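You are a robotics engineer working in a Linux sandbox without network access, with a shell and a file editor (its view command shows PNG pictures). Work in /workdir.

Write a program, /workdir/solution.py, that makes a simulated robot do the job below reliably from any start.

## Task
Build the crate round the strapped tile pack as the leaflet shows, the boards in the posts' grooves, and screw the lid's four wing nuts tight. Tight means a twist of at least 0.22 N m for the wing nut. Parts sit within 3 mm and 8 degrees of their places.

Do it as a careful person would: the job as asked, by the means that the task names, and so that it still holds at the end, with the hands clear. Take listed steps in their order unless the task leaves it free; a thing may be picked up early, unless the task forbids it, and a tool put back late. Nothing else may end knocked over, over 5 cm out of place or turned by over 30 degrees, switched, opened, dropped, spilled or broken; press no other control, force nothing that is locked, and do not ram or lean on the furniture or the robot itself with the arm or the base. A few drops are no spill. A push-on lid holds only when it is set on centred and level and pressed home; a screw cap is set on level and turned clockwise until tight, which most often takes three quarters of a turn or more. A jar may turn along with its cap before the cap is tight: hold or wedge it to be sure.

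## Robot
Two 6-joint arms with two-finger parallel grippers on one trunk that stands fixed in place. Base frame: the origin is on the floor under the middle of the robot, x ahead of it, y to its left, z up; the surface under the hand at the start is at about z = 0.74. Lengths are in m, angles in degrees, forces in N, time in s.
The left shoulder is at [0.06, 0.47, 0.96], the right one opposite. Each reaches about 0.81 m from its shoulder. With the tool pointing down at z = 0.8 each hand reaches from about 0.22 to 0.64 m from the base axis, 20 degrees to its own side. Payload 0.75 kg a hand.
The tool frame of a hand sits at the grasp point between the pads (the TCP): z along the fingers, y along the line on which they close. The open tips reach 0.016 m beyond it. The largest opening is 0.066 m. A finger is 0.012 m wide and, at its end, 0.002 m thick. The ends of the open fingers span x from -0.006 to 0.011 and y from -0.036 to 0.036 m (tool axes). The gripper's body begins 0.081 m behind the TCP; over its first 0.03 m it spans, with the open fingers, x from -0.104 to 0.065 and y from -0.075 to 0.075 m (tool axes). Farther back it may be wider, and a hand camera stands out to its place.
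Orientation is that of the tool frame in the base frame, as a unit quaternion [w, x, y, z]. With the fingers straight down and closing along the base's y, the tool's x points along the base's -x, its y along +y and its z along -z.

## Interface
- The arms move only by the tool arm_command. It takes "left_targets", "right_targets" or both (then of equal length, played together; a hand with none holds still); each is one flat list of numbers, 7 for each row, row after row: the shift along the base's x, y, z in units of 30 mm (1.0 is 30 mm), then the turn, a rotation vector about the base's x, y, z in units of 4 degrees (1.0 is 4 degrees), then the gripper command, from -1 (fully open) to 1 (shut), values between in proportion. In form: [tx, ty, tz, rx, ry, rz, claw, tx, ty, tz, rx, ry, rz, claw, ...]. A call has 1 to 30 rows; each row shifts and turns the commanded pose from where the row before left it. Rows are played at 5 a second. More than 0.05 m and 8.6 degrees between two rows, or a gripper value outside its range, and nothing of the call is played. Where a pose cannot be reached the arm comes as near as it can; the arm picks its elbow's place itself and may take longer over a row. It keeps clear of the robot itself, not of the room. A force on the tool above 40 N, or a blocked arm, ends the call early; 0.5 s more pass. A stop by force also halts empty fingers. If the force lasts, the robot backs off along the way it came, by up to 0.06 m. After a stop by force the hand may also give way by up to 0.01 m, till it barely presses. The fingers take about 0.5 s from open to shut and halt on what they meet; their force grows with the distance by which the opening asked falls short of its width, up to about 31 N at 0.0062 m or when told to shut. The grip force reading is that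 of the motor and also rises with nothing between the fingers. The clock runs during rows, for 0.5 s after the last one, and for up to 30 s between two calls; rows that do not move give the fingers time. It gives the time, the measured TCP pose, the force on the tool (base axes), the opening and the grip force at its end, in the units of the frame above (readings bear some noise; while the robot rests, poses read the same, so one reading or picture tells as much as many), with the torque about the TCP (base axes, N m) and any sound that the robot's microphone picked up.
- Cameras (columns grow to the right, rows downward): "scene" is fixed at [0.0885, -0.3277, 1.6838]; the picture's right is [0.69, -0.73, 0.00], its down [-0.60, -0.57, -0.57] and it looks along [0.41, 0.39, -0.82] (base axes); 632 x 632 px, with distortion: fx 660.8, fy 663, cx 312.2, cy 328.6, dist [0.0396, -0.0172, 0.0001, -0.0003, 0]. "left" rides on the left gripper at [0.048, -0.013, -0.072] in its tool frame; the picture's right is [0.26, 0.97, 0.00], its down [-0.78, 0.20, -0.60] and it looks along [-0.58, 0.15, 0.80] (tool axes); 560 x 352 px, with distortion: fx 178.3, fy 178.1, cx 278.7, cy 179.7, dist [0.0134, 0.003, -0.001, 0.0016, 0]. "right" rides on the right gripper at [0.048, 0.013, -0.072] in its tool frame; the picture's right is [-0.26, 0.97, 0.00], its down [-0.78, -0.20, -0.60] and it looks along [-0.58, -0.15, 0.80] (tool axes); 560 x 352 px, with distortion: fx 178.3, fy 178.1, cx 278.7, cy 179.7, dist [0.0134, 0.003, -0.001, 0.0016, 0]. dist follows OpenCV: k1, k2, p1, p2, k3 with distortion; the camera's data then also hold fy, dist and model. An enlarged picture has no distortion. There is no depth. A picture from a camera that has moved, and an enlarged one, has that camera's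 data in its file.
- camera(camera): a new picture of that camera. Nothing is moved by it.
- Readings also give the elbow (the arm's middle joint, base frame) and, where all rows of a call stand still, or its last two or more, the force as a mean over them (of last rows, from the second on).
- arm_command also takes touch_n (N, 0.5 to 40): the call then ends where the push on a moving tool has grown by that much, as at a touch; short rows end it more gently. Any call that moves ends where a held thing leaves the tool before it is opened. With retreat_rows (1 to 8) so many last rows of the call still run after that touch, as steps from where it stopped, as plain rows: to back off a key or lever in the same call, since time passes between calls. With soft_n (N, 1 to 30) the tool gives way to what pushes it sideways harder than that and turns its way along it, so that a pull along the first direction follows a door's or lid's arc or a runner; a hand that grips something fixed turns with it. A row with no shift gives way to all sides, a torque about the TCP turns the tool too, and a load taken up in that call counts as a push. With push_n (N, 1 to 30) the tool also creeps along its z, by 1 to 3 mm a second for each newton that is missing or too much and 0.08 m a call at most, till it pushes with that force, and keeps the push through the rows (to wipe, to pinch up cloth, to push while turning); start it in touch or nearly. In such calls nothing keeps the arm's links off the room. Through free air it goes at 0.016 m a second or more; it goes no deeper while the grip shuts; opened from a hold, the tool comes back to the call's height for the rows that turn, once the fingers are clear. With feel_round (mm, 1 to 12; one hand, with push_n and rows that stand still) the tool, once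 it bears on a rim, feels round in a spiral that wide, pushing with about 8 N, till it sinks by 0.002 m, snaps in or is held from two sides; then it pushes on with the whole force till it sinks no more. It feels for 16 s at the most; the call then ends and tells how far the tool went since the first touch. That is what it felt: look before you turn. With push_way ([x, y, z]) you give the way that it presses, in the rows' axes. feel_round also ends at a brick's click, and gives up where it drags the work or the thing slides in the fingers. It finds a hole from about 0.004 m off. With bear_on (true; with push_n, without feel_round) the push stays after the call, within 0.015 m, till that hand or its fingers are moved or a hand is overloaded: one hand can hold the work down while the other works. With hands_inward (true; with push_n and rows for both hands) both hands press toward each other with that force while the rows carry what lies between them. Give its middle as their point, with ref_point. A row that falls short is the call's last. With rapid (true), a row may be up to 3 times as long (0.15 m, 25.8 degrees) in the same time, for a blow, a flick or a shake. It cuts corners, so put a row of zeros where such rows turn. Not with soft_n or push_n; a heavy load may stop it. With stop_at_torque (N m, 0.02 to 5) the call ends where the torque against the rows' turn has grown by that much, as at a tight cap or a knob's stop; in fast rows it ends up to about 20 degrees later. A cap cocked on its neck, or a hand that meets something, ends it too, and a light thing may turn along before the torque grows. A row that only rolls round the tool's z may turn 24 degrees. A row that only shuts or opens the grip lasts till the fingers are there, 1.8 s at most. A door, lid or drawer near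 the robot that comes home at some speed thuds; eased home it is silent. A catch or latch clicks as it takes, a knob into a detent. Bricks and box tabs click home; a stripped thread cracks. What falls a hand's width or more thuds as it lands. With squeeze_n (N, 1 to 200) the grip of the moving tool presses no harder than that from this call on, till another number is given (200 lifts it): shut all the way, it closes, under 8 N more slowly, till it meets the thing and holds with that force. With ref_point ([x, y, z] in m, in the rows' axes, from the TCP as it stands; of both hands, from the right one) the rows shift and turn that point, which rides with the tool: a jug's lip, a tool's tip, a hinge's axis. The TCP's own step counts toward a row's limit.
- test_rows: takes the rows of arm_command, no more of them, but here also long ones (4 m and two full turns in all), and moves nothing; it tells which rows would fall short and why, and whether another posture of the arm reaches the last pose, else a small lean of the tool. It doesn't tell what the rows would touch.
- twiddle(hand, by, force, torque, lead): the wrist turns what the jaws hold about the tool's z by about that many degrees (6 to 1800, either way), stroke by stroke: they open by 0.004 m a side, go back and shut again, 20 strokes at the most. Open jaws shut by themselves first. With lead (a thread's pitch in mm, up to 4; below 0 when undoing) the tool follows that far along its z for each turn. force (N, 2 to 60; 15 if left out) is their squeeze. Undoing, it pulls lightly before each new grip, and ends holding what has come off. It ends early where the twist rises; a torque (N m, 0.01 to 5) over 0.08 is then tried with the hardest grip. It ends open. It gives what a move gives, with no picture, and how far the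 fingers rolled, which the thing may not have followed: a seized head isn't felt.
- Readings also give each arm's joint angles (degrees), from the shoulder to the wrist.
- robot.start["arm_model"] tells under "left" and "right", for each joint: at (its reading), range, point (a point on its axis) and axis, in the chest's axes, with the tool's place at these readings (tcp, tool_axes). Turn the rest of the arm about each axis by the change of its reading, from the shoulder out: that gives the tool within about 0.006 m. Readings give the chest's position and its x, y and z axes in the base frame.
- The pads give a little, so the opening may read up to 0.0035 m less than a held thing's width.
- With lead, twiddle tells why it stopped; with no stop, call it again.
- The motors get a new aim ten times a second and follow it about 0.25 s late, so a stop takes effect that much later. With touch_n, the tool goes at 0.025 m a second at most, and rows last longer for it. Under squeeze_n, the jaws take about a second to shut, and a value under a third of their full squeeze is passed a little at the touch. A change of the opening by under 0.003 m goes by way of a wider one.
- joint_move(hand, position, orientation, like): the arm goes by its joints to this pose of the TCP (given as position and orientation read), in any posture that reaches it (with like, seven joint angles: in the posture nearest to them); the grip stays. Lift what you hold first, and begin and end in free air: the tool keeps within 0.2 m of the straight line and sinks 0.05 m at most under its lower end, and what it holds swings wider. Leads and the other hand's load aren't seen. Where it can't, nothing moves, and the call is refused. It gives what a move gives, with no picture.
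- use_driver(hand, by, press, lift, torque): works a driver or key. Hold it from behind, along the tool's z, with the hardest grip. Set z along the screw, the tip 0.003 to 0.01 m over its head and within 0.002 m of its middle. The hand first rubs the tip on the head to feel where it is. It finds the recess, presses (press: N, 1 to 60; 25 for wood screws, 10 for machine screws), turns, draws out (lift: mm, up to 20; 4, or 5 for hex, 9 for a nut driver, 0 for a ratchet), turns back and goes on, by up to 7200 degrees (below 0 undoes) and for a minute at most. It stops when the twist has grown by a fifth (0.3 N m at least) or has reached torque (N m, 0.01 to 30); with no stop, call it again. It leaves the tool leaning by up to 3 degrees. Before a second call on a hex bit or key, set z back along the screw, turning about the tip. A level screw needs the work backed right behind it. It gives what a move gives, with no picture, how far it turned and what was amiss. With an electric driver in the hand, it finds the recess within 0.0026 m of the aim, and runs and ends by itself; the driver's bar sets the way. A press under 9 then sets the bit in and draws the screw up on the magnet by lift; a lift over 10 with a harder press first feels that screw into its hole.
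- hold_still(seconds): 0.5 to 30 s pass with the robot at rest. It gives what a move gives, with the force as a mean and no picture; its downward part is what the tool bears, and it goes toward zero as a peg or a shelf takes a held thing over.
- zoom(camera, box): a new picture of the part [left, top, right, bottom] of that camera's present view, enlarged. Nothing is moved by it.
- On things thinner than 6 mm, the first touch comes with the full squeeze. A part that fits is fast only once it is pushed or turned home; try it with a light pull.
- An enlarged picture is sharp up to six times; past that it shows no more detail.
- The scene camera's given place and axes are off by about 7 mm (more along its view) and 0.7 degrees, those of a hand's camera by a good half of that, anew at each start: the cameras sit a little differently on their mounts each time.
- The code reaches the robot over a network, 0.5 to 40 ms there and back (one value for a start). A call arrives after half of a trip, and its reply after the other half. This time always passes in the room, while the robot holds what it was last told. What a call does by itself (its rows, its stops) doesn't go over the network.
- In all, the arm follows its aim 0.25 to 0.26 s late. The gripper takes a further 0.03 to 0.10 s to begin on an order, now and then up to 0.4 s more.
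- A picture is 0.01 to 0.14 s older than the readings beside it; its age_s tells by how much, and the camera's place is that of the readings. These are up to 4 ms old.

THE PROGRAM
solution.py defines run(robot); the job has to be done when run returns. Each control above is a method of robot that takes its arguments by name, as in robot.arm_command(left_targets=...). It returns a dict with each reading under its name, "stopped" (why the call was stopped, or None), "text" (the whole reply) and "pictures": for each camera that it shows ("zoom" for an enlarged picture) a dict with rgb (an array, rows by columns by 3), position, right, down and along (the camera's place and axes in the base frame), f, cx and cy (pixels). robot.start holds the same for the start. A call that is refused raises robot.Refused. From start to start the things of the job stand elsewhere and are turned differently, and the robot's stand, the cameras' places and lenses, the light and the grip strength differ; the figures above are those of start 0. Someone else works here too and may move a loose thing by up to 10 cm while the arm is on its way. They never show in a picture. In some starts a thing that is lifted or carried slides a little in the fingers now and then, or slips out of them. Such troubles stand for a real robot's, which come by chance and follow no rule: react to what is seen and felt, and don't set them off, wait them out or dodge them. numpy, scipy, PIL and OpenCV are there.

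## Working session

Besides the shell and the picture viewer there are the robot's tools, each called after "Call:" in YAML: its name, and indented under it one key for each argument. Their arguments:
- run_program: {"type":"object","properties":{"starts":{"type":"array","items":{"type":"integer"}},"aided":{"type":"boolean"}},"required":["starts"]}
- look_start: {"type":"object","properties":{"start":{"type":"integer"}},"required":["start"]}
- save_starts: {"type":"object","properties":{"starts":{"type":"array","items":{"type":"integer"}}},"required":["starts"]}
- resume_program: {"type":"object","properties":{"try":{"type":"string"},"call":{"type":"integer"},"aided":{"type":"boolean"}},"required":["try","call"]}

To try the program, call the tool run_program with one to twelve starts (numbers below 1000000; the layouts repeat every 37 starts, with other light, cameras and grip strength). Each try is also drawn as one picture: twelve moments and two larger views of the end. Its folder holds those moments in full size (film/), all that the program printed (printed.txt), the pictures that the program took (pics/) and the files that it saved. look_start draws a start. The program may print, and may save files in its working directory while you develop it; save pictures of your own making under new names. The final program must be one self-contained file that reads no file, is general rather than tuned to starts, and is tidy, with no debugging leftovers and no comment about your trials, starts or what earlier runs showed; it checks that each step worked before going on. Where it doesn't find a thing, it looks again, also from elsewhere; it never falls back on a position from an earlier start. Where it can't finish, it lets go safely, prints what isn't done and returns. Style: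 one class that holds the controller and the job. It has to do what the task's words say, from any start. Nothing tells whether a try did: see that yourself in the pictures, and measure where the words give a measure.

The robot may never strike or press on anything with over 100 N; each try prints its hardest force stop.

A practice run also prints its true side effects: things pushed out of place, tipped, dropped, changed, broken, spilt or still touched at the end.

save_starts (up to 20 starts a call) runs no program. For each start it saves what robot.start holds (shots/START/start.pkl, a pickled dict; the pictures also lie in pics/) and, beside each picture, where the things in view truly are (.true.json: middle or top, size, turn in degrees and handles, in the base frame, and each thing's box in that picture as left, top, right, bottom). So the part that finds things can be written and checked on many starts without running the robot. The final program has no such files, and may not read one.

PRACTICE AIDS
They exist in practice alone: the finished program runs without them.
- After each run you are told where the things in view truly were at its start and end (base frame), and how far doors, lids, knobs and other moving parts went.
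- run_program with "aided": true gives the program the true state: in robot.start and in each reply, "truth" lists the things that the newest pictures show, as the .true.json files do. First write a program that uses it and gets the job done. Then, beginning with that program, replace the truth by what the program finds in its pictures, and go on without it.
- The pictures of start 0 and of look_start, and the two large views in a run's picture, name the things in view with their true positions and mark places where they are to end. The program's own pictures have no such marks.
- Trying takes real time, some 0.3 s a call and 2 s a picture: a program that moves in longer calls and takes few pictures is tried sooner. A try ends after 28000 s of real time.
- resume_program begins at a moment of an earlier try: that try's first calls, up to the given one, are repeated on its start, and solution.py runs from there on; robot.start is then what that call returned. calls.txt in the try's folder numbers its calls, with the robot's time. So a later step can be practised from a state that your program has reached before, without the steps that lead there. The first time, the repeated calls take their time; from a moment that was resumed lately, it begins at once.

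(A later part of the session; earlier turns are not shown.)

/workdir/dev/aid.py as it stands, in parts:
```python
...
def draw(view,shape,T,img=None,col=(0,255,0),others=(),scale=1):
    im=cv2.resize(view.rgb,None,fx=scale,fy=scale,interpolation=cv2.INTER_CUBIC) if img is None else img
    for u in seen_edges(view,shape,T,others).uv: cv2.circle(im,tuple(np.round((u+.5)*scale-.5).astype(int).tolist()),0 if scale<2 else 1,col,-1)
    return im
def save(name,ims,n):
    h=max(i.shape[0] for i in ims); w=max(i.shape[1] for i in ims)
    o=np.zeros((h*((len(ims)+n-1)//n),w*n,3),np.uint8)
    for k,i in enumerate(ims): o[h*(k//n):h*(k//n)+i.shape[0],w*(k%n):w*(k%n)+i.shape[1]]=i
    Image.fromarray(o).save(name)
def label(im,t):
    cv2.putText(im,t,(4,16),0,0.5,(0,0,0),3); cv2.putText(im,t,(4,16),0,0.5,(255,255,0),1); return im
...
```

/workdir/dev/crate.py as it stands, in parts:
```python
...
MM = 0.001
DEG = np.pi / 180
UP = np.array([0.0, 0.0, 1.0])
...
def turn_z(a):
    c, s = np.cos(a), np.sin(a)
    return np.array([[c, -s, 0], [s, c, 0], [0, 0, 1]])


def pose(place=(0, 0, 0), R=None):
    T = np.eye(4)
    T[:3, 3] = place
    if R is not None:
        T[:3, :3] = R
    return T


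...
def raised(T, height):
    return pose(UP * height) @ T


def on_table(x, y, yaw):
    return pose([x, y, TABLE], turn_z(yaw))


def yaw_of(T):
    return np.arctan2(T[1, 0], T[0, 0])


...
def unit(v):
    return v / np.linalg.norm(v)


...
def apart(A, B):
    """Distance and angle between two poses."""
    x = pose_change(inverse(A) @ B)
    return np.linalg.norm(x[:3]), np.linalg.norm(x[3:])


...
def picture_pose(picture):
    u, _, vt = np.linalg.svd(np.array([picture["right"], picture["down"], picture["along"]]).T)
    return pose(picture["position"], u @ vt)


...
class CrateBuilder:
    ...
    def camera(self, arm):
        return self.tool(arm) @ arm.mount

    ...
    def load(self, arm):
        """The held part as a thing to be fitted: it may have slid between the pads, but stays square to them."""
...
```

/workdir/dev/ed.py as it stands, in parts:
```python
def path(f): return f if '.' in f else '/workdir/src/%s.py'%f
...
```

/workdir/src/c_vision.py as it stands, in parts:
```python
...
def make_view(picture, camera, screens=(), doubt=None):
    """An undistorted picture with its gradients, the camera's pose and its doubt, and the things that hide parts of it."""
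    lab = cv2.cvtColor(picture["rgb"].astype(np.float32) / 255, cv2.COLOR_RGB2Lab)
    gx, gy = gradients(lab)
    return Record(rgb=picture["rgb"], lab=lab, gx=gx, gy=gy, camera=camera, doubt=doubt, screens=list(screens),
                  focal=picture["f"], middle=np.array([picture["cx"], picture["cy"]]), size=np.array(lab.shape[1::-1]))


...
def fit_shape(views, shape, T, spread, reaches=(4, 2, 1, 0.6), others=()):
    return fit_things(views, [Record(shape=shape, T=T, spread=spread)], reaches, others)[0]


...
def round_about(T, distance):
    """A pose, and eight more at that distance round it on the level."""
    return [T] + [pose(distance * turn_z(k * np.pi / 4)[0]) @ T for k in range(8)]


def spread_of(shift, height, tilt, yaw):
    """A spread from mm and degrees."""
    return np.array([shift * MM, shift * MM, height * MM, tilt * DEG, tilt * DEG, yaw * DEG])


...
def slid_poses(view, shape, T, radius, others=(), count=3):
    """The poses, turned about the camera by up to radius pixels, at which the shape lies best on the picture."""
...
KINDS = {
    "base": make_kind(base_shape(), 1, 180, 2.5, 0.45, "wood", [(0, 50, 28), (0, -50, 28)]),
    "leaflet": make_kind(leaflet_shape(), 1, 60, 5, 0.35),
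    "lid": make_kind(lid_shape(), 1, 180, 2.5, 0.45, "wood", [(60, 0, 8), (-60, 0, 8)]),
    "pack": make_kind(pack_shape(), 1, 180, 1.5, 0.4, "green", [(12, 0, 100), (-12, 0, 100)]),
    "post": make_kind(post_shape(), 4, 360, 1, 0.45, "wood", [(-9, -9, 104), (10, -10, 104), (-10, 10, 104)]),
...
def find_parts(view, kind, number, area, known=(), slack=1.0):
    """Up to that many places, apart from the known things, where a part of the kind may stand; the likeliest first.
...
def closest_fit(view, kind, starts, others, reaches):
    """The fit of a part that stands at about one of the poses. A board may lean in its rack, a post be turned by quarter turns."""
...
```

View /tmp/a.png

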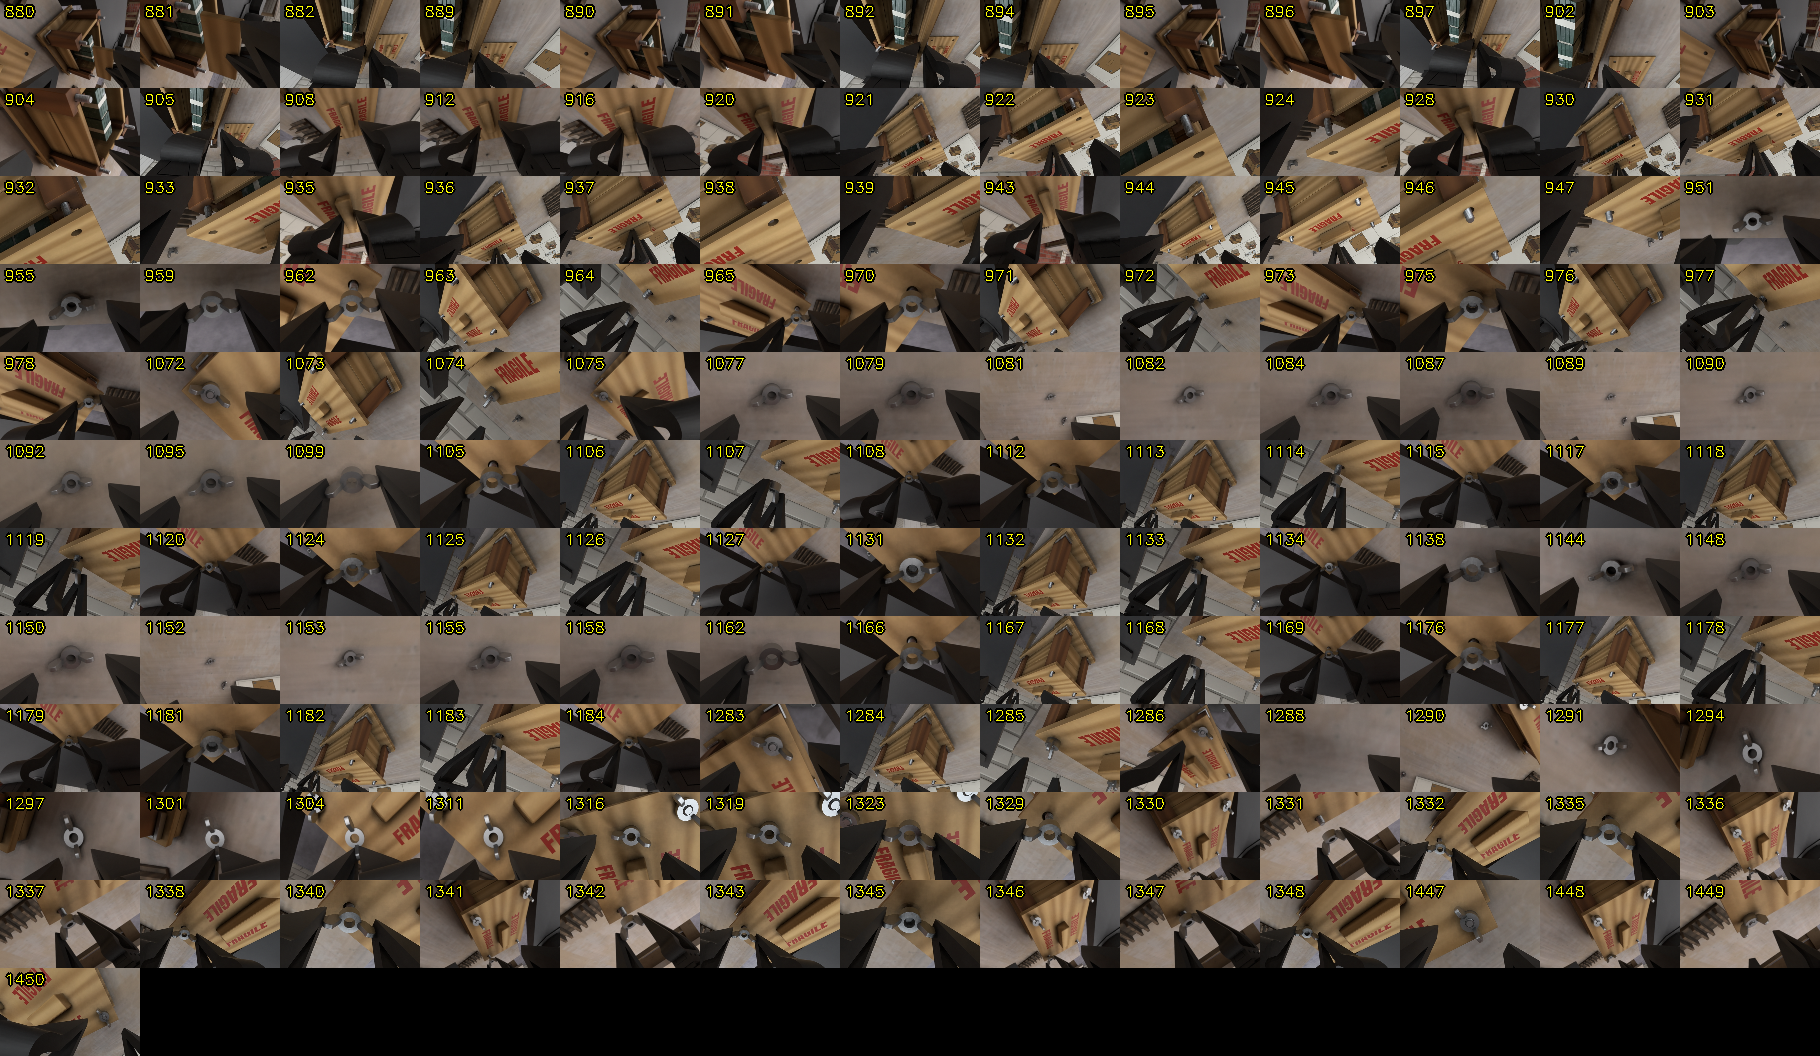

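```bash
cd /workdir; sed -n 27,150p src/c_vision.py; cat dev/ed.py dev/mk.py dev/whole.py; sed -n 140,260p src/e_control.py
```

```text
    t0 = (solids[None, :, :3] + shrink - eye) / ray[:, None]
    t1 = (solids[None, :, 3:] - shrink - eye) / ray[:, None]
    near, far = np.minimum(t0, t1).max(2), np.maximum(t0, t1).min(2)
    return ((near < far) & (near < 1) & (near > 0)).any(1)


def outline(shape, eye):
    """Edge points and directions of a shape, with the flanks of its cylinders as seen from the eye."""
    points, tangents = [shape.points], [shape.tangents]
    for x, y, z0, z1, radius in shape.rods:
        way = eye[:2] - [x, y]
        flank = np.arccos(min(radius / np.hypot(*way), 1))
        heights = np.arange(z1 - MM, z0, -2.5 * MM)
        for a in np.arctan2(way[1], way[0]) + np.array([-flank, flank]):
            points.append(np.c_[np.tile([x + radius * np.cos(a), y + radius * np.sin(a)], (len(heights), 1)), heights])
            tangents.append(np.tile(UP, (len(heights), 1)))
    return np.vstack(points), np.vstack(tangents)


def seen_edges(view, shape, T, others=()):
    """The edge points of a shape at T that the view shows: their places, pixels and normals in the picture."""
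    M = inverse(view.camera) @ T
    eye = inverse(M)[:3, 3]
    points, tangents = outline(shape, eye)
    local = apply(M, points)
    uv = pixels(view, local)
    along = pixels(view, local + tangents @ M[:3, :3].T * 1e-4) - uv
    length = np.linalg.norm(along, axis=1) + 1e-12
    keep = (local[:, 2] > 0.01) & (uv > 2).all(1) & (uv < view.size - 3).all(1)
    keep &= length * local[:, 2] > 0.15e-4 * view.focal
    keep[keep] = ~blocked(points[keep], eye, shape.solids, 0.15 * MM)
    for other in itertools.chain(view.screens, others):
        N = inverse(other.T) @ T
        start, end = apply(N, eye), apply(N, shape.centre)
        share = np.clip((other.shape.centre - start) @ (end - start) / ((end - start) @ (end - start)), 0, 1)
        if np.linalg.norm(start + share * (end - start) - other.shape.centre) < other.shape.radius + shape.radius:
            keep[keep] = ~blocked(apply(N, points[keep]), start, other.shape.solids, 0.0)
    normals = np.c_[-along[:, 1], along[:, 0]] / length[:, None]
    return Record(points=points[keep], local=local[keep], uv=uv[keep], normals=normals[keep], R=M[:3, :3])


def edge_peaks(view, seen, reach):
    """Offsets and strengths of the picture's edges along the normals of the seen points."""
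    steps = np.arange(-reach - 1, reach + 2)
    grid = (seen.uv[:, None] + seen.normals[:, None] * steps[None, :, None]).astype(np.float32)
    gx, gy = (cv2.remap(g, grid, None, cv2.INTER_LINEAR) for g in (view.gx, view.gy))
    nx, ny = seen.normals[:, 0, None, None], seen.normals[:, 1, None, None]
    across, along = np.linalg.norm(gx * nx + gy * ny, axis=2), np.linalg.norm(gy * nx - gx * ny, axis=2)
    before, here, after = across[:, :-2], across[:, 1:-1], across[:, 2:]
    peak = (here >= before) & (here > after)
    offsets = steps[1:-1] + np.where(peak, 0.5 * (before - after) / np.minimum(before - 2 * here + after, -1e-6), 0)
    strength = np.maximum(here - 1.5 * along[:, 1:-1], 0) * peak
    return offsets, strength ** 2 / (strength ** 2 + 4)


def edge_matches(view, thing, others, reach):
    """The edges within reach of a thing's outline, and how the outline moves with the thing and with the camera."""
    seen = seen_edges(view, thing.shape, thing.T, others)
    if not len(seen.points):
        return None
    n, local = seen.normals, seen.local
    slope = np.c_[n, -(n * local[:, :2]).sum(1) / local[:, 2]] * view.focal / local[:, 2:]
    own, scale = slope @ seen.R, view.focal / np.median(local[:, 2])
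    width = int(np.clip(np.ceil(reach * scale), 2, 40))
    offset, strength = edge_peaks(view, seen, width)
    levers, facing = seen.points - thing.shape.centre, own[:, :2] ** 2 / (own ** 2).sum(1, keepdims=True)
    return Record(by_thing=np.c_[own, np.cross(levers, own)], offset=offset, strength=strength,
                  sides=np.c_[facing * (levers[:, :2] > 0), facing * (levers[:, :2] < 0)],
                  by_camera=-np.c_[slope, np.cross(local, slope)], width=width, blur=max(0.8, 0.25 * MM * scale))


def fit_things(views, things, reaches=(4, 2, 1, 0.6), others=()):
    """Moves things, and the cameras that are in doubt, until the things' edges lie on those of the views.

    A thing's spread is how far it may lie from where it was: three shifts and three turns about its middle, in its own
    axes. Each fit has the pose, the count of its edge points in view, the share of them that were found (score), that
    share on its weakest side, and the information matrix.
    """
    fits = [Record(shape=thing.shape, T=thing.T) for thing in things]
    views = [Record(**vars(view)) for view in views]
    doubt = next((view.doubt for view in views if view.doubt is not None), np.ones(6))
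    stiffness = 1 / np.concatenate([thing.spread for thing in things] + [doubt]) ** 2
    moved = np.zeros(len(stiffness))
    for reach in reaches:
        matches = []
        for view, (k, fit) in itertools.product(views, enumerate(fits)):
            match = edge_matches(view, fit, [*others, *fits[:k], *fits[k + 1:]], reach * MM)
            if match:
                match.thing, match.J = k, np.zeros((len(match.offset), len(moved)))
                match.J[:, 6 * k:6 * k + 6] = match.by_thing
                match.J[:, -6:] = match.by_camera * (view.doubt is not None)
                matches.append(match)
        x = np.zeros(len(moved))
        for narrowing in np.geomspace(0.6, 0.15, 6):
            information, pull = np.diag(stiffness), -stiffness * moved
            for m in matches:
                sigma = max(0.5, m.width * narrowing)
                weight = m.strength * np.exp(-(m.offset - (m.J @ x)[:, None]) ** 2 / (2 * sigma ** 2))
                total = weight.sum(1)
                trust = total / (total + 0.3) / (4 * sigma ** 2)
                information += m.J.T @ (m.J * trust[:, None])
                pull += m.J.T @ (trust * (weight * m.offset).sum(1) / (total + 1e-9))
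            x = np.linalg.solve(information, pull)
        moved += x
        for fit, step in zip(fits, x.reshape(-1, 6)):
            fit.T = fit.T @ pose(fit.shape.centre) @ small_pose(step) @ pose(-fit.shape.centre)
        for view in views:
            view.camera = view.camera @ small_pose(x[-6:] * (view.doubt is not None))
    for k, fit in enumerate(fits):
        own = [m for m in matches if m.thing == k]
        weights = (m.strength * np.exp(-(m.offset - (m.J @ x)[:, None]) ** 2 / (2 * m.blur ** 2)) for m in own)
        found = np.concatenate([[], *(weight.max(1) for weight in weights)])
        sides = np.vstack([np.zeros((0, 4)), *(m.sides for m in own)])
        fit.count, fit.score, fit.weakest = len(found), found.sum() / max(len(found), 1), (found @ sides / (sides.sum(0) + 1)).min()
        fit.information, fit.views = information[6 * k:6 * k + 6, 6 * k:6 * k + 6], views
    return fits


def fit_shape(views, shape, T, spread, reaches=(4, 2, 1, 0.6), others=()):
    return fit_things(views, [Record(shape=shape, T=T, spread=spread)], reaches, others)[0]


def best_fit(views, shape, starts, spread, reaches, others=(), good=0.58):
    """The best of the fits from several poses; that from the first is taken if it is good or nearly the best."""
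def path(f): return f if '.' in f else '/workdir/src/%s.py'%f
def sub(f,pairs):
    f=path(f); s=open(f).read()
    for a,b in pairs:
        assert a in s,(f,a)
        s=s.replace(a,b)
    open(f,'w').write(s)
def cut(f,a,b,new):
    f=path(f); s=open(f).read(); i=s.index(a); j=len(s) if b is None else s.index(b,i)
    open(f,'w').write(s[:i]+new+s[j:])
"""mk.py [runfile]: solution.py = crate.py + logging subclass + run, in one file"""
import re,sys,subprocess
subprocess.run(['sh','/workdir/src/build.sh'])
def body(f): return ''.join(l for l in open('/workdir/dev/'+f) if not re.match(r'from (crate|aid|exp|devc) import|import sys; sys.path',l))
crate=open('/workdir/dev/crate.py').read()
crate=crate[:crate.index('def run(robot):')]
open('/workdir/solution.py','w').write(crate+body('aid.py')+body('exp.py')+body('devc.py')+body(sys.argv[1] if len(sys.argv)>1 else 'whole.py'))
import sys; sys.path.insert(0,'/workdir/dev')
from devc import *
def run(robot):
    c=begin(robot); t=time.process_time()
    try: c.build()
    finally:
        dump(c); c.say('seated',len(c.seated),'cpu %.0f'%(time.process_time()-t),loud=True)
            q = joints_for(arm.stand, stop)
            way = q - joints_for(arm.stand, raised(stop, 0.005))
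            ways = np.where(np.abs(way) > 0.02 * DEG, np.sign(way), 1)
            way = ways * np.maximum(np.abs(way), 0.12 * DEG)
            cycle = ((1, -1), (1.6, -1.1), (1.6, -1.1), (1.6, 0.8), (0.8, 1), (0, 1))
            stopped = self.send([(arm, [self.aim_for(arm, q - back * way, lead * ways) for back, lead in cycle])])
            errors, allowed = apply(goal, points) - apply(self.tool(arm), points), tolerance * (1 + attempt / tries)
            misses += bool(stopped) or np.abs(errors).max() > 0.012
            if misses > 3:
                arm.trim = trim
                raise RuntimeError("the %s arm has met something" % arm.hand)
            if stopped:
                self.renew_aim(arm)
                continue
            arm.trim += np.clip(q - self.joints(arm), -2 * DEG, 2 * DEG) * max(0.35, 1 / (1 + attempt))
            self.trace("over", errors, pose_change(inverse(goal) @ self.tool(arm))[3:])
            if np.hypot(*errors.T[:2]).max() < allowed and np.abs(errors[:, 2]).max() < 1.5 * MM + allowed:
                return

    def ease(self, arm, goal):
        """Takes the lead out of the aim of a tool that has come down on its goal, but does not let the tool rise again."""
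        self.send([(arm, [self.aim_for(arm, joints_for(arm.stand, goal), 0)])])
        for _ in range(4):
            excess = (self.tool(arm) - goal)[2, 3]
            self.trace("ease", excess)
            if excess < 2 * MM:
                return
            self.send([(arm, [raised(arm.aim, -excess)])])

    def set_gap(self, arm, gap, **options):
        arm.claw = claw_for(gap)
        self.send([(arm, [arm.aim])], **options)

    def roll(self, arm, angle, step=8 * DEG, **options):
        """Turns the tool about its own axis; returns why the robot stopped, if it did."""
        step = step if arm.aim_known else min(step, 8 * DEG)
        angles = np.linspace(0, angle, int(abs(angle) / step) + 2)[1:]
        return self.send([(arm, [arm.aim @ pose(R=turn_z(a)) for a in angles])], 23 * DEG, **options)

    # ------------------------------------------------------------ moving among the things on the table

    def things(self, *left_out):
        """All that is known to stand on the table, but for the given things and those in a hand."""
        crate = [] if self.base.T is None else [self.base, *built_on(self.base.T, self.seated)]
        return without(crate + self.fixtures + self.loose, *left_out, *(arm.held for arm in self.arms))

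    @staticmethod
    def reach(arm, T):
        q = joints_for(arm.stand, T)
        return q if within_reach(q) else None

    @staticmethod
    def load_points(arm):
        return None if arm.held is None else apply(arm.grip, arm.held.shape.points)

    def lifted(self, arm, q, height):
        """Joint angles that have the tool that much higher: straight up while the elbow stays bent, then by the shoulder."""
        T = tool_at(arm.stand, q)
        for straight in np.linspace(height, 0, 7):
            higher = self.reach(arm, raised(T, straight)) if straight else q.copy()
            if higher is not None and (higher[2] > BENT or not straight):
                higher[1] -= (height - straight) / max(np.hypot(*(T - arm.stand)[:2, 3]), 0.2)
                return higher

    def rise(self, arm):
        """Goes straight up until the hand and its load are well above all that stands near, or the other arm is in the way."""
        start = self.joints(arm)
        height = rise_to_clear(height_map(self.things(), WIDE), arm_points(arm.stand, start, arm.gap, self.load_points(arm)))
        if height > 0:
            path = (self.lifted(arm, start, h) for h in np.linspace(0, height + 0.004, int(height / 0.012) + 3)[1:])
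            path = list(itertools.takewhile(lambda q: self.keeps_apart(arm, q), path))
            if path:
                self.follow((arm, path), learn=0)

    def keeps_apart(self, arm, q, least=0.008):
        """Whether the arm with these joint angles has that much room from the other one, or else hardly less than now."""
        others = arm_balls(arm.other.stand, self.joints(arm.other))
        now, then = (room_between(arm_balls(arm.stand, angles), others) for angles in (self.joints(arm), q))
        return then > min(least, now - 0.005)

    def route(self, arm, end, least=0.008):
        """Joint angles by way of which the arm gets past the other arm and over the things, and down to the end; or None."""
        start, load, heights = self.joints(arm), self.load_points(arm), height_map(self.things(), WIDE)
        ends = [(q, arm_points(arm.stand, q, arm.gap, load)) for q in (start, end)]
        near = apart(tool_at(arm.stand, start), tool_at(arm.stand, end))[0] < 0.06
        for level in [0] * int(near) + list(np.arange(0.86, 1.1, 0.03)):
            rises = [max(0, level - points[:, 2].min(), rise_to_clear(heights, points)) for _, points in ends]
            high = [self.lifted(arm, q, rise) for (q, _), rise in zip(ends, rises)]
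            corners = [start, *high, *(self.lifted(arm, end, h) for h in np.arange(rises[1] - 0.04, 0.01, -0.04)), end]
            legs = [self.joint_path(arm, a, b, 0.014) for a, b in zip(corners, corners[1:])]
            if (all(rise_to_clear(heights, arm_points(arm.stand, q, arm.gap, load)) < (-0.02 if level else 0.004) for q in legs[1])
                    and all(self.keeps_apart(arm, q, least) for leg in legs for q in leg)):
                return corners
        return None

    def travel(self, arm, goal, other_yields=True):
        """Takes the tool to a goal in free air. The joints' friction can set off the force stop; it then goes on more slowly."""
        column = swept_balls(arm, [raised(goal, height) for height in (-0.06, 0, 0.06)])
        if other_yields and room_between(column, arm_balls(arm.other.stand, self.joints(arm.other))) < 0.025:
            self.send_away(arm.other)
        for step in (0.018, 0.014, 0.01, 0.01, 0.01) if burdened(arm) else (0.028 if arm.held else 0.04, 0.018, 0.012):
            self.rise(arm)
            if not arm.aim_known:
                self.renew_aim(arm)
            end = joints_for(arm.stand, goal)
            corners = self.route(arm, end)
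            if corners is None and other_yields:
                self.send_away(arm.other)
            for least in (0.008, 0, -0.006, -0.012):
                corners = corners or self.route(arm, end, least)
            if corners is None:
                raise RuntimeError("no free way for the %s arm" % arm.hand)
            legs = [self.joint_path(arm, a, b, step) for a, b in zip(corners, corners[1:])]
            path = [q for leg in legs if leg for q in leg + leg[-1:]]
            if not path or not self.follow((arm, path)):
                return
            if arm.held:
                self.load(arm)
            if end[2] - self.joints(arm)[2] > 10 * DEG:
                self.tuck_in(arm)
        raise RuntimeError("the %s arm was stopped on its way" % arm.hand)
```

```bash
cd /workdir/dev; cat > /tmp/t261c.py <<'E'
import sys; sys.path.insert(0,'/workdir/dev')
from dry3 import *
import json
from PIL import Image
def zview(run,n):
    d=json.load(open(f'/workdir/runs/{run}/pics/{n:03d}_zoom.json')); d['rgb']=np.array(Image.open(f'/workdir/runs/{run}/pics/{n:03d}_zoom.png').convert('RGB'))
    return make_view(d,picture_pose(d))
def gain(v,g): return Record(**{**vars(v),'gx':v.gx*g,'gy':v.gy*g})
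K=KINDS['nut']; ims=[]
rng=np.random.default_rng(0)
for n in (951,955,1077,1079,1084,1087,1092,1095,1144,1148,1150,1155,1158,1288,1294):
    v=zview('058_start261',n); r=v.camera[:3,:3]@np.r_[(v.size/2-v.middle)/v.focal,1]; p=v.camera[:3,3]+r*(0.75-v.camera[2,3])/r[2]
    g3=gain(v,3)
    fits=[fit_shape([g3],K.shape,T,spread_of(6,8,4,12),(3,2,1,0.6)) for a in range(0,180,15) for dz in (0,-0.008) for T in slid_poses(g3,K.shape,raised(on_table(*p[:2],a*DEG),dz),50,count=1)]
    T=max(fits,key=lambda f:f.score).T
    out=[]
    for g in (1,2,3):
        w=gain(v,g)
        pos=[closest_fit(w,K,round_about(T@pose(np.r_[rng.normal(0,1.5,2),0]*MM,turn_z(rng.normal(0,3)*DEG)),5*MM),[],(5,2.5,1.2,0.6)) for _ in range(2)]
        cam=v.camera[:3,0]
        neg=[closest_fit(w,K,round_about(pose(d*unit(cam*[1,1,0])+0.012*np.cross(UP,-unit(cam*[1,1,0]))*-1)@T@pose(R=turn_z(a)),5*MM),[],(5,2.5,1.2,0.6)) for d in (-0.042,0.042) for a in (0,1.5)]
        out.append('g%d pos %s neg %.2f/%.2f'%(g,' '.join('%.2f/%.2f(%.1f)'%(f.score,f.weakest,apart(f.T,T)[0]/MM) for f in pos),max(f.score for f in neg),max(f.weakest for f in neg)))
    print(n,' | '.join(out),flush=True)
    im=draw(v,K.shape,T); ims.append(label(cv2.resize(im,(420,264)),str(n)))
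save('/tmp/a.png',ims,4)
E
time python3 /tmp/t261c.py
```

```text
951 g1 pos 0.41/0.30(0.1) 0.41/0.29(0.1) neg 0.09/0.00 | g2 pos 0.48/0.31(0.0) 0.48/0.31(0.0) neg 0.10/0.01 | g3 pos 0.52/0.32(0.1) 0.52/0.33(0.0) neg 0.11/0.01
955 g1 pos 0.40/0.24(0.0) 0.40/0.24(0.1) neg 0.08/0.00 | g2 pos 0.49/0.31(0.0) 0.49/0.31(0.0) neg 0.10/0.01 | g3 pos 0.53/0.32(0.0) 0.53/0.33(0.0) neg 0.14/0.02
1077 g1 pos 0.26/0.16(0.1) 0.26/0.16(0.0) neg 0.09/0.00 | g2 pos 0.40/0.27(0.0) 0.40/0.27(0.0) neg 0.10/0.01 | g3 pos 0.46/0.33(0.0) 0.46/0.32(0.0) neg 0.04/0.03
1079 g1 pos 0.19/0.08(0.2) 0.19/0.08(0.1) neg 0.10/0.00 | g2 pos 0.32/0.16(0.1) 0.32/0.17(0.1) neg 0.11/0.01 | g3 pos 0.40/0.24(0.1) 0.40/0.24(0.1) neg 0.12/0.01
1084 g1 pos 0.24/0.15(0.2) 0.25/0.16(0.1) neg 0.03/0.00 | g2 pos 0.39/0.25(0.1) 0.39/0.27(0.1) neg 0.04/0.01 | g3 pos 0.46/0.29(0.1) 0.46/0.29(0.0) neg 0.08/0.01
1087 g1 pos 0.18/0.07(0.2) 0.19/0.08(0.0) neg 0.10/0.00 | g2 pos 0.33/0.16(0.0) 0.33/0.17(0.0) neg 0.11/0.01 | g3 pos 0.41/0.24(0.1) 0.41/0.24(0.1) neg 0.11/0.02
1092 g1 pos 0.30/0.25(0.1) 0.30/0.24(0.1) neg 0.02/0.00 | g2 pos 0.44/0.36(0.1) 0.44/0.36(0.1) neg 0.07/0.01 | g3 pos 0.51/0.40(0.1) 0.51/0.40(0.0) neg 0.09/0.02
1095 g1 pos 0.25/0.21(0.0) 0.25/0.21(0.0) neg 0.11/0.00 | g2 pos 0.39/0.33(0.0) 0.39/0.33(0.0) neg 0.12/0.01 | g3 pos 0.47/0.40(0.1) 0.47/0.40(0.0) neg 0.13/0.02
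1144 g1 pos 0.44/0.27(0.0) 0.44/0.27(0.0) neg 0.08/0.00 | g2 pos 0.54/0.31(0.0) 0.54/0.31(0.0) neg 0.11/0.01 | g3 pos 0.58/0.33(0.0) 0.58/0.33(0.0) neg 0.13/0.02
1148 g1 pos 0.25/0.14(0.1) 0.25/0.15(0.1) neg 0.03/0.00 | g2 pos 0.39/0.26(0.1) 0.39/0.27(0.0) neg 0.03/0.01 | g3 pos 0.46/0.34(0.1) 0.46/0.34(0.0) neg 0.10/0.02
1150 g1 pos 0.21/0.08(0.2) 0.21/0.08(0.2) neg 0.10/0.00 | g2 pos 0.34/0.16(0.0) 0.33/0.15(0.0) neg 0.11/0.01 | g3 pos 0.42/0.22(0.1) 0.41/0.22(0.1) neg 0.11/0.01
1155 g1 pos 0.26/0.16(0.0) 0.27/0.16(0.1) neg 0.02/0.00 | g2 pos 0.40/0.27(0.0) 0.40/0.27(0.0) neg 0.01/0.00 | g3 pos 0.47/0.33(0.1) 0.47/0.33(0.1) neg 0.08/0.01
1158 g1 pos 0.19/0.08(0.1) 0.19/0.08(0.0) neg 0.10/0.00 | g2 pos 0.33/0.16(0.1) 0.33/0.16(0.2) neg 0.11/0.01 | g3 pos 0.42/0.22(0.1) 0.43/0.24(0.0) neg 0.12/0.02
1288 g1 pos 0.00/0.00(2.6) 0.00/0.00(4.9) neg 0.00/0.00 | g2 pos 0.01/0.01(0.1) 0.01/0.01(4.2) neg 0.01/0.01 | g3 pos 0.02/0.01(4.5) 0.03/0.02(0.1) neg 0.02/0.02
1294 g1 pos 0.43/0.29(0.0) 0.43/0.29(0.0) neg 0.02/0.01 | g2 pos 0.48/0.34(0.0) 0.48/0.34(0.0) neg 0.05/0.03 | g3 pos 0.51/0.37(0.1) 0.49/0.41(0.2) neg 0.07/0.05
real	0m19.697s
user	0m19.218s
sys	0m0.692s
```

View /tmp/a.png

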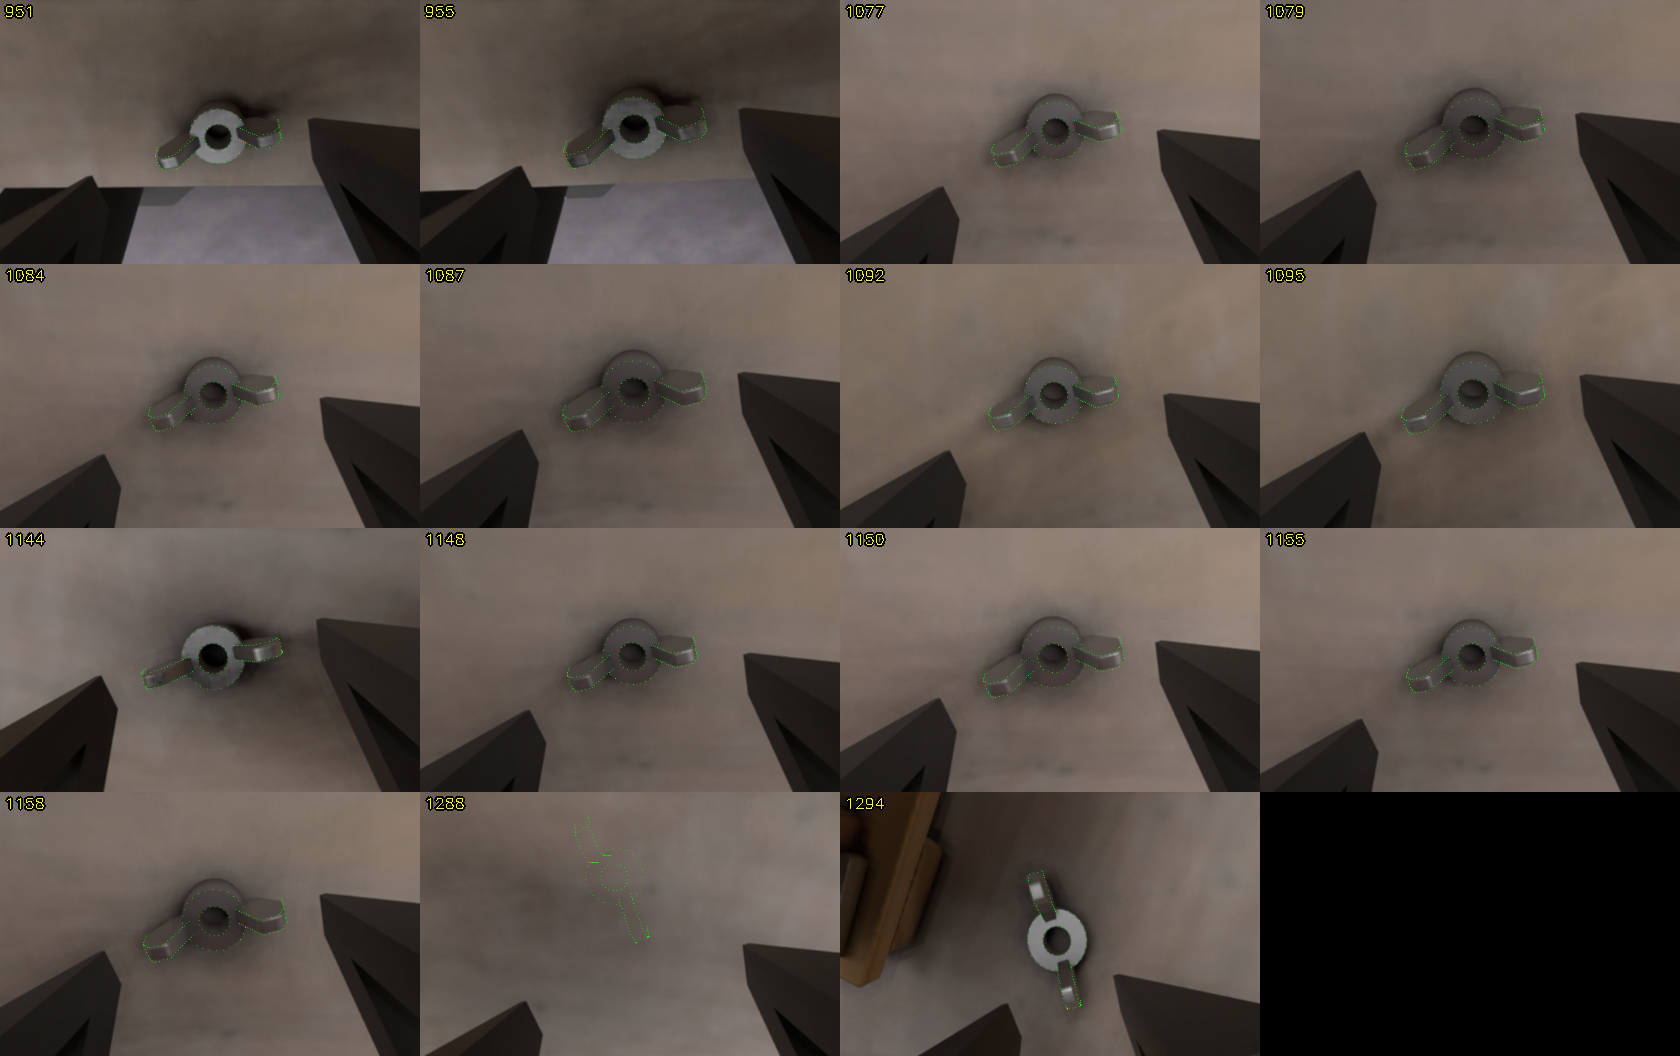

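```bash
cd /workdir/dev; cat > /tmp/tleaf.py <<'E'
import sys; sys.path.insert(0,'/workdir/dev')
from dry3 import *
import json
from PIL import Image
def zview(f):
    d=json.load(open(f)); d['rgb']=np.array(Image.open(f[:-4]+'png').convert('RGB'))
    return make_view(d,picture_pose(d))
def one(r):
    s=int(r.split('start')[1])
    fs=sorted(glob.glob(r+'/pics/*_zoom.json'),key=lambda f:int(f.split('/')[-1].split('_')[0]))[:60]
    sc=[f for f in fs if json.load(open(f))['position'][2]>1.4]
    ck=sorted(glob.glob(r+'/ck/*.pkl'),key=lambda f:int(f.split('/')[-1][:-4]))
    if len(sc)<2 or not ck: return None
    d=pickle.load(open(ck[0],'rb')); B=d['base'].T
    v0,v1=zview(sc[0]),zview(sc[1])
    L=find_parts(v1,KINDS['leaflet'],1,np.array([[0.45,-0.4],[1.0,0.45]]),slack=3)
    out=[]
    for v in (v0,v1):
        b=find_parts(v,KINDS['base'],1,np.array([[0.2,-0.35],[0.8,0.35]]),slack=5)
        out.append('%s %.2f'%(f1((B-b[0].T)[:3,3]/MM),b[0].score) if b else '-')
        if v is v0: b0=b
    if not L: return (s%37,s,'NO LEAFLET',out)
    cor=f1((L[0].T+B-b0[0].T)[:2,3]/MM) if b0 and b0[0].score>0.45 else 'XXX'
    return (s%37,s,f1([*L[0].T[:3,3]/MM,yaw_of(L[0].T)/DEG]),'%.2f'%L[0].score,'->',cor,*out)
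if __name__=='__main__':
    import multiprocessing as mp
    rs=[r for b in ('047','048','049','050','051','052','053','057') for r in sorted(glob.glob('/workdir/runs/%s_*'%b))]
    with mp.Pool(2) as p:
        for o in sorted(filter(None,p.map(one,rs)),key=lambda o:o[:2]): print(*o)
E
time python3 /tmp/tleaf.py
```

```text
0 148 [695.6  23.9 729.7   5. ] 0.81 -> XXX - [ 12.6 -10.1  17.5] 0.64
1 112 [580.8 101.1 740.1  -0.1] 0.50 -> XXX - [ 5.3 17.3  3.4] 0.47
1 223 [603.2 119.7 746.2  -0.2] 0.84 -> [587.8 119.9] [-15.4   0.2  -0.2] 0.61 [-15.6  -0.2   0.6] 0.66
2 187 [661.6 -20.  743.7   5. ] 0.86 -> [663.5 -16.2] [1.9 3.8 1.1] 0.69 [1.5 4.1 1.5] 0.68
3 188 [764.8  88.1 745.1  -5.8] 0.75 -> XXX - [-15.7   8.5   4.3] 0.43
4 189 [716.9  11.1 754.3  -4.4] 0.82 -> [754.4  15.1] [ 37.6   4.  -10.4] 0.62 [ 37.7   4.  -10.5] 0.49
5 190 [715.3 -74.8 737.2  -3.4] 0.85 -> [746.3 -73.5] [31.   1.3  7.5] 0.46 [31.2  0.9  7. ] 0.64
6 191 [ 673.9 -100.7  739.2    0.3] 0.80 -> [ 680.1 -103.5] [ 6.2 -2.8  4.3] 0.45 [ 6.3 -3.   4.3] 0.68
7 118 [634.1  88.5 726.2   1.4] 0.82 -> XXX - [  3.3 -23.1  22.7] 0.65
7 229 [621.4  60.6 738.5   0.5] 0.66 -> [639.2  63.7] [17.8  3.2  8.7] 0.52 [18.7  1.3  7.2] 0.51
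8 193 [685.1  90.1 739.7   1.4] 0.76 -> [662.5  78.3] [-22.6 -11.8   9.4] 0.50 -
9 120 [665.2  11.8 747.2  -8.8] 0.65 -> [663.    8.5] [-2.1 -3.3 -3. ] 0.65 -
9 231 [663.1  31.3 749.2 -10.5] 0.85 -> XXX [ -0.9 -13.2  -3.9] 0.36 [ -0.2 -12.8  -4.7] 0.68
10 195 [613.8  -0.5 731.8  -1.6] 0.81 -> [619.8   4.7] [6.  5.2 9.1] 0.54 [ 5.3  5.1 11.1] 0.59
11 122 [726.3  45.9 745.2  -3.1] 0.85 -> [700.6  36.6] [-25.7  -9.3   4.1] 0.54 [-25.8  -8.8   4.7] 0.70
11 233 [703.5  40.1 741.9  -3.7] 0.82 -> XXX [-3.  -6.   6.7] 0.42 [-2.8 -6.8  5.5] 0.67
12 123 [669.8 102.  746.1 -14.1] 0.86 -> [674.8 100. ] [ 4.9 -2.  -1.9] 0.70 [ 4.7 -2.1 -1.8] 0.69
12 234 NO LEAFLET ['[  3.   -3.5 -15.4] 0.66', '[  2.9  -3.4 -15.3] 0.62']
13 124 [631.8 205.3 750.5 -11.4] 0.70 -> [652.9 199.9] [ 21.1  -5.4 -12.1] 0.65 -
13 161 [653.5 202.  740.8 -12.5] 0.80 -> [653.4 207.1] [-0.1  5.   6.5] 0.62 -
14 125 [714.6 200.9 755.2 -10.5] 0.80 -> [721.6 219.7] [  7.   18.8 -10.2] 0.69 [  6.8  18.9 -10.2] 0.70
14 236 [697.6 213.3 743.9 -10.5] 0.78 -> [721.9 219.9] [24.4  6.6  1.9] 0.65 [24.4  6.4  1.8] 0.65
15 237 [702.1  -5.4 736.4   6.7] 0.87 -> [707.7   3.5] [5.6 9.  3.6] 0.77 [5.6 8.9 3.6] 0.78
16 164 [681.7  49.2 750.2  13.1] 0.79 -> [660.6  44.1] [-21.1  -5.1  -3.1] 0.62 [-21.4  -5.3  -2.8] 0.61
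17 239 [ 660.7 -131.1  751.5    3.8] 0.84 -> XXX - [-16.3   4.7  -6.5] 0.67
18 166 [663.4 -36.2 747.8  -2.5] 0.74 -> XXX - [-3.6  3.2 -4.4] 0.61
19 167 [651.3  86.7 741.8  -0.9] 0.81 -> [641.3  84.4] [-10.   -2.4   5.6] 0.70 -
20 131 [665.   19.1 723.3   0.1] 0.78 -> XXX - [ 16.1 -11.8  23.9] 0.63
20 168 [688.4  20.2 736.4   0.7] 0.81 -> XXX [-9.2 -9.8 12.1] 0.44 [ -7.3 -11.4   9.8] 0.68
21 169 [714.4 -11.5 732.2   2.1] 0.75 -> [702.8 -21.6] [-11.5 -10.1  13.8] 0.64 -
22 170 [718.5  47.9 746.5   1.6] 0.76 -> XXX - [ 6.  11.8 -6.2] 0.60
23 171 [643.6  -0.8 742.4  11.5] 0.86 -> [637.1   3. ] [-6.5  3.8  7.2] 0.53 [-6.1  3.7  6.4] 0.66
24 172 [659.9 131.7 742.1   1.3] 0.70 -> [659.7 133.1] [-0.3  1.4  3.7] 0.60 [-0.4  1.6  3.8] 0.67
26 137 [712.  -41.9 748.  -10.5] 0.83 -> XXX [ 0.2 -0.6 -4.8] 0.36 [ 0.4 -1.1 -5.3] 0.63
26 248 [722.1 -37.8 751.4 -10.3] 0.86 -> [710.7 -40.5] [-11.4  -2.7  -5.4] 0.65 [-11.2  -2.8  -5.5] 0.67
27 175 [690.3 -79.8 751.9   6.1] 0.70 -> XXX - [ -8.6  -6.9 -11.8] 0.65
28 213 [700.5 -12.7 741.4  -7. ] 0.79 -> [700.3 -22.4] [-0.2 -9.7  3.6] 0.68 [-0.3 -9.8  3.4] 0.68
29 140 [ 641.4 -146.4  736.2    2. ] 0.77 -> XXX - [21.8 -6.7  5.3] 0.49
29 251 [ 688.4 -139.5  749.4    0.6] 0.71 -> XXX - [-16.5 -15.5 -15.6] 0.67
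30 141 [780.4  20.7 745.9   1.5] 0.50 -> XXX - -
30 252 [757.9   3.6 741.1   1.5] 0.83 -> [755.4  21.9] [-2.5 18.4  6.1] 0.51 [-2.2 18.1  5.4] 0.67
31 216 [658.5 -81.3 751.8  -1.7] 0.49 -> [668.5 -65.4] [ 9.9 15.9 -9.7] 0.67 [ 9.3 17.  -8.6] 0.52
33 218 [672.5  83.3 754.7  -1.8] 0.65 -> [667.1  82.2] [ -5.4  -1.1 -19.2] 0.71 -
34 219 [706.2  53.1 733.9  10.4] 0.70 -> XXX - [ 3.  -2.8 11.7] 0.51
35 220 [660.9  62.4 739.8  -9.4] 0.87 -> [665.8  75.8] [ 5.  13.3  3.8] 0.68 [ 5.  13.1  3.5] 0.59
36 147 [752.5   7.9 737.7  13.1] 0.87 -> [777.1  19.8] [24.6 11.9  4.5] 0.74 [24.6 11.8  4.7] 0.76
36 184 [772.9  21.8 745.2  12.5] 0.86 -> [778.4  18. ] [ 5.6 -3.8  0. ] 0.74 [ 5.5 -3.8 -0.2] 0.73
real	0m21.420s
user	0m36.586s
sys	0m1.086s
```

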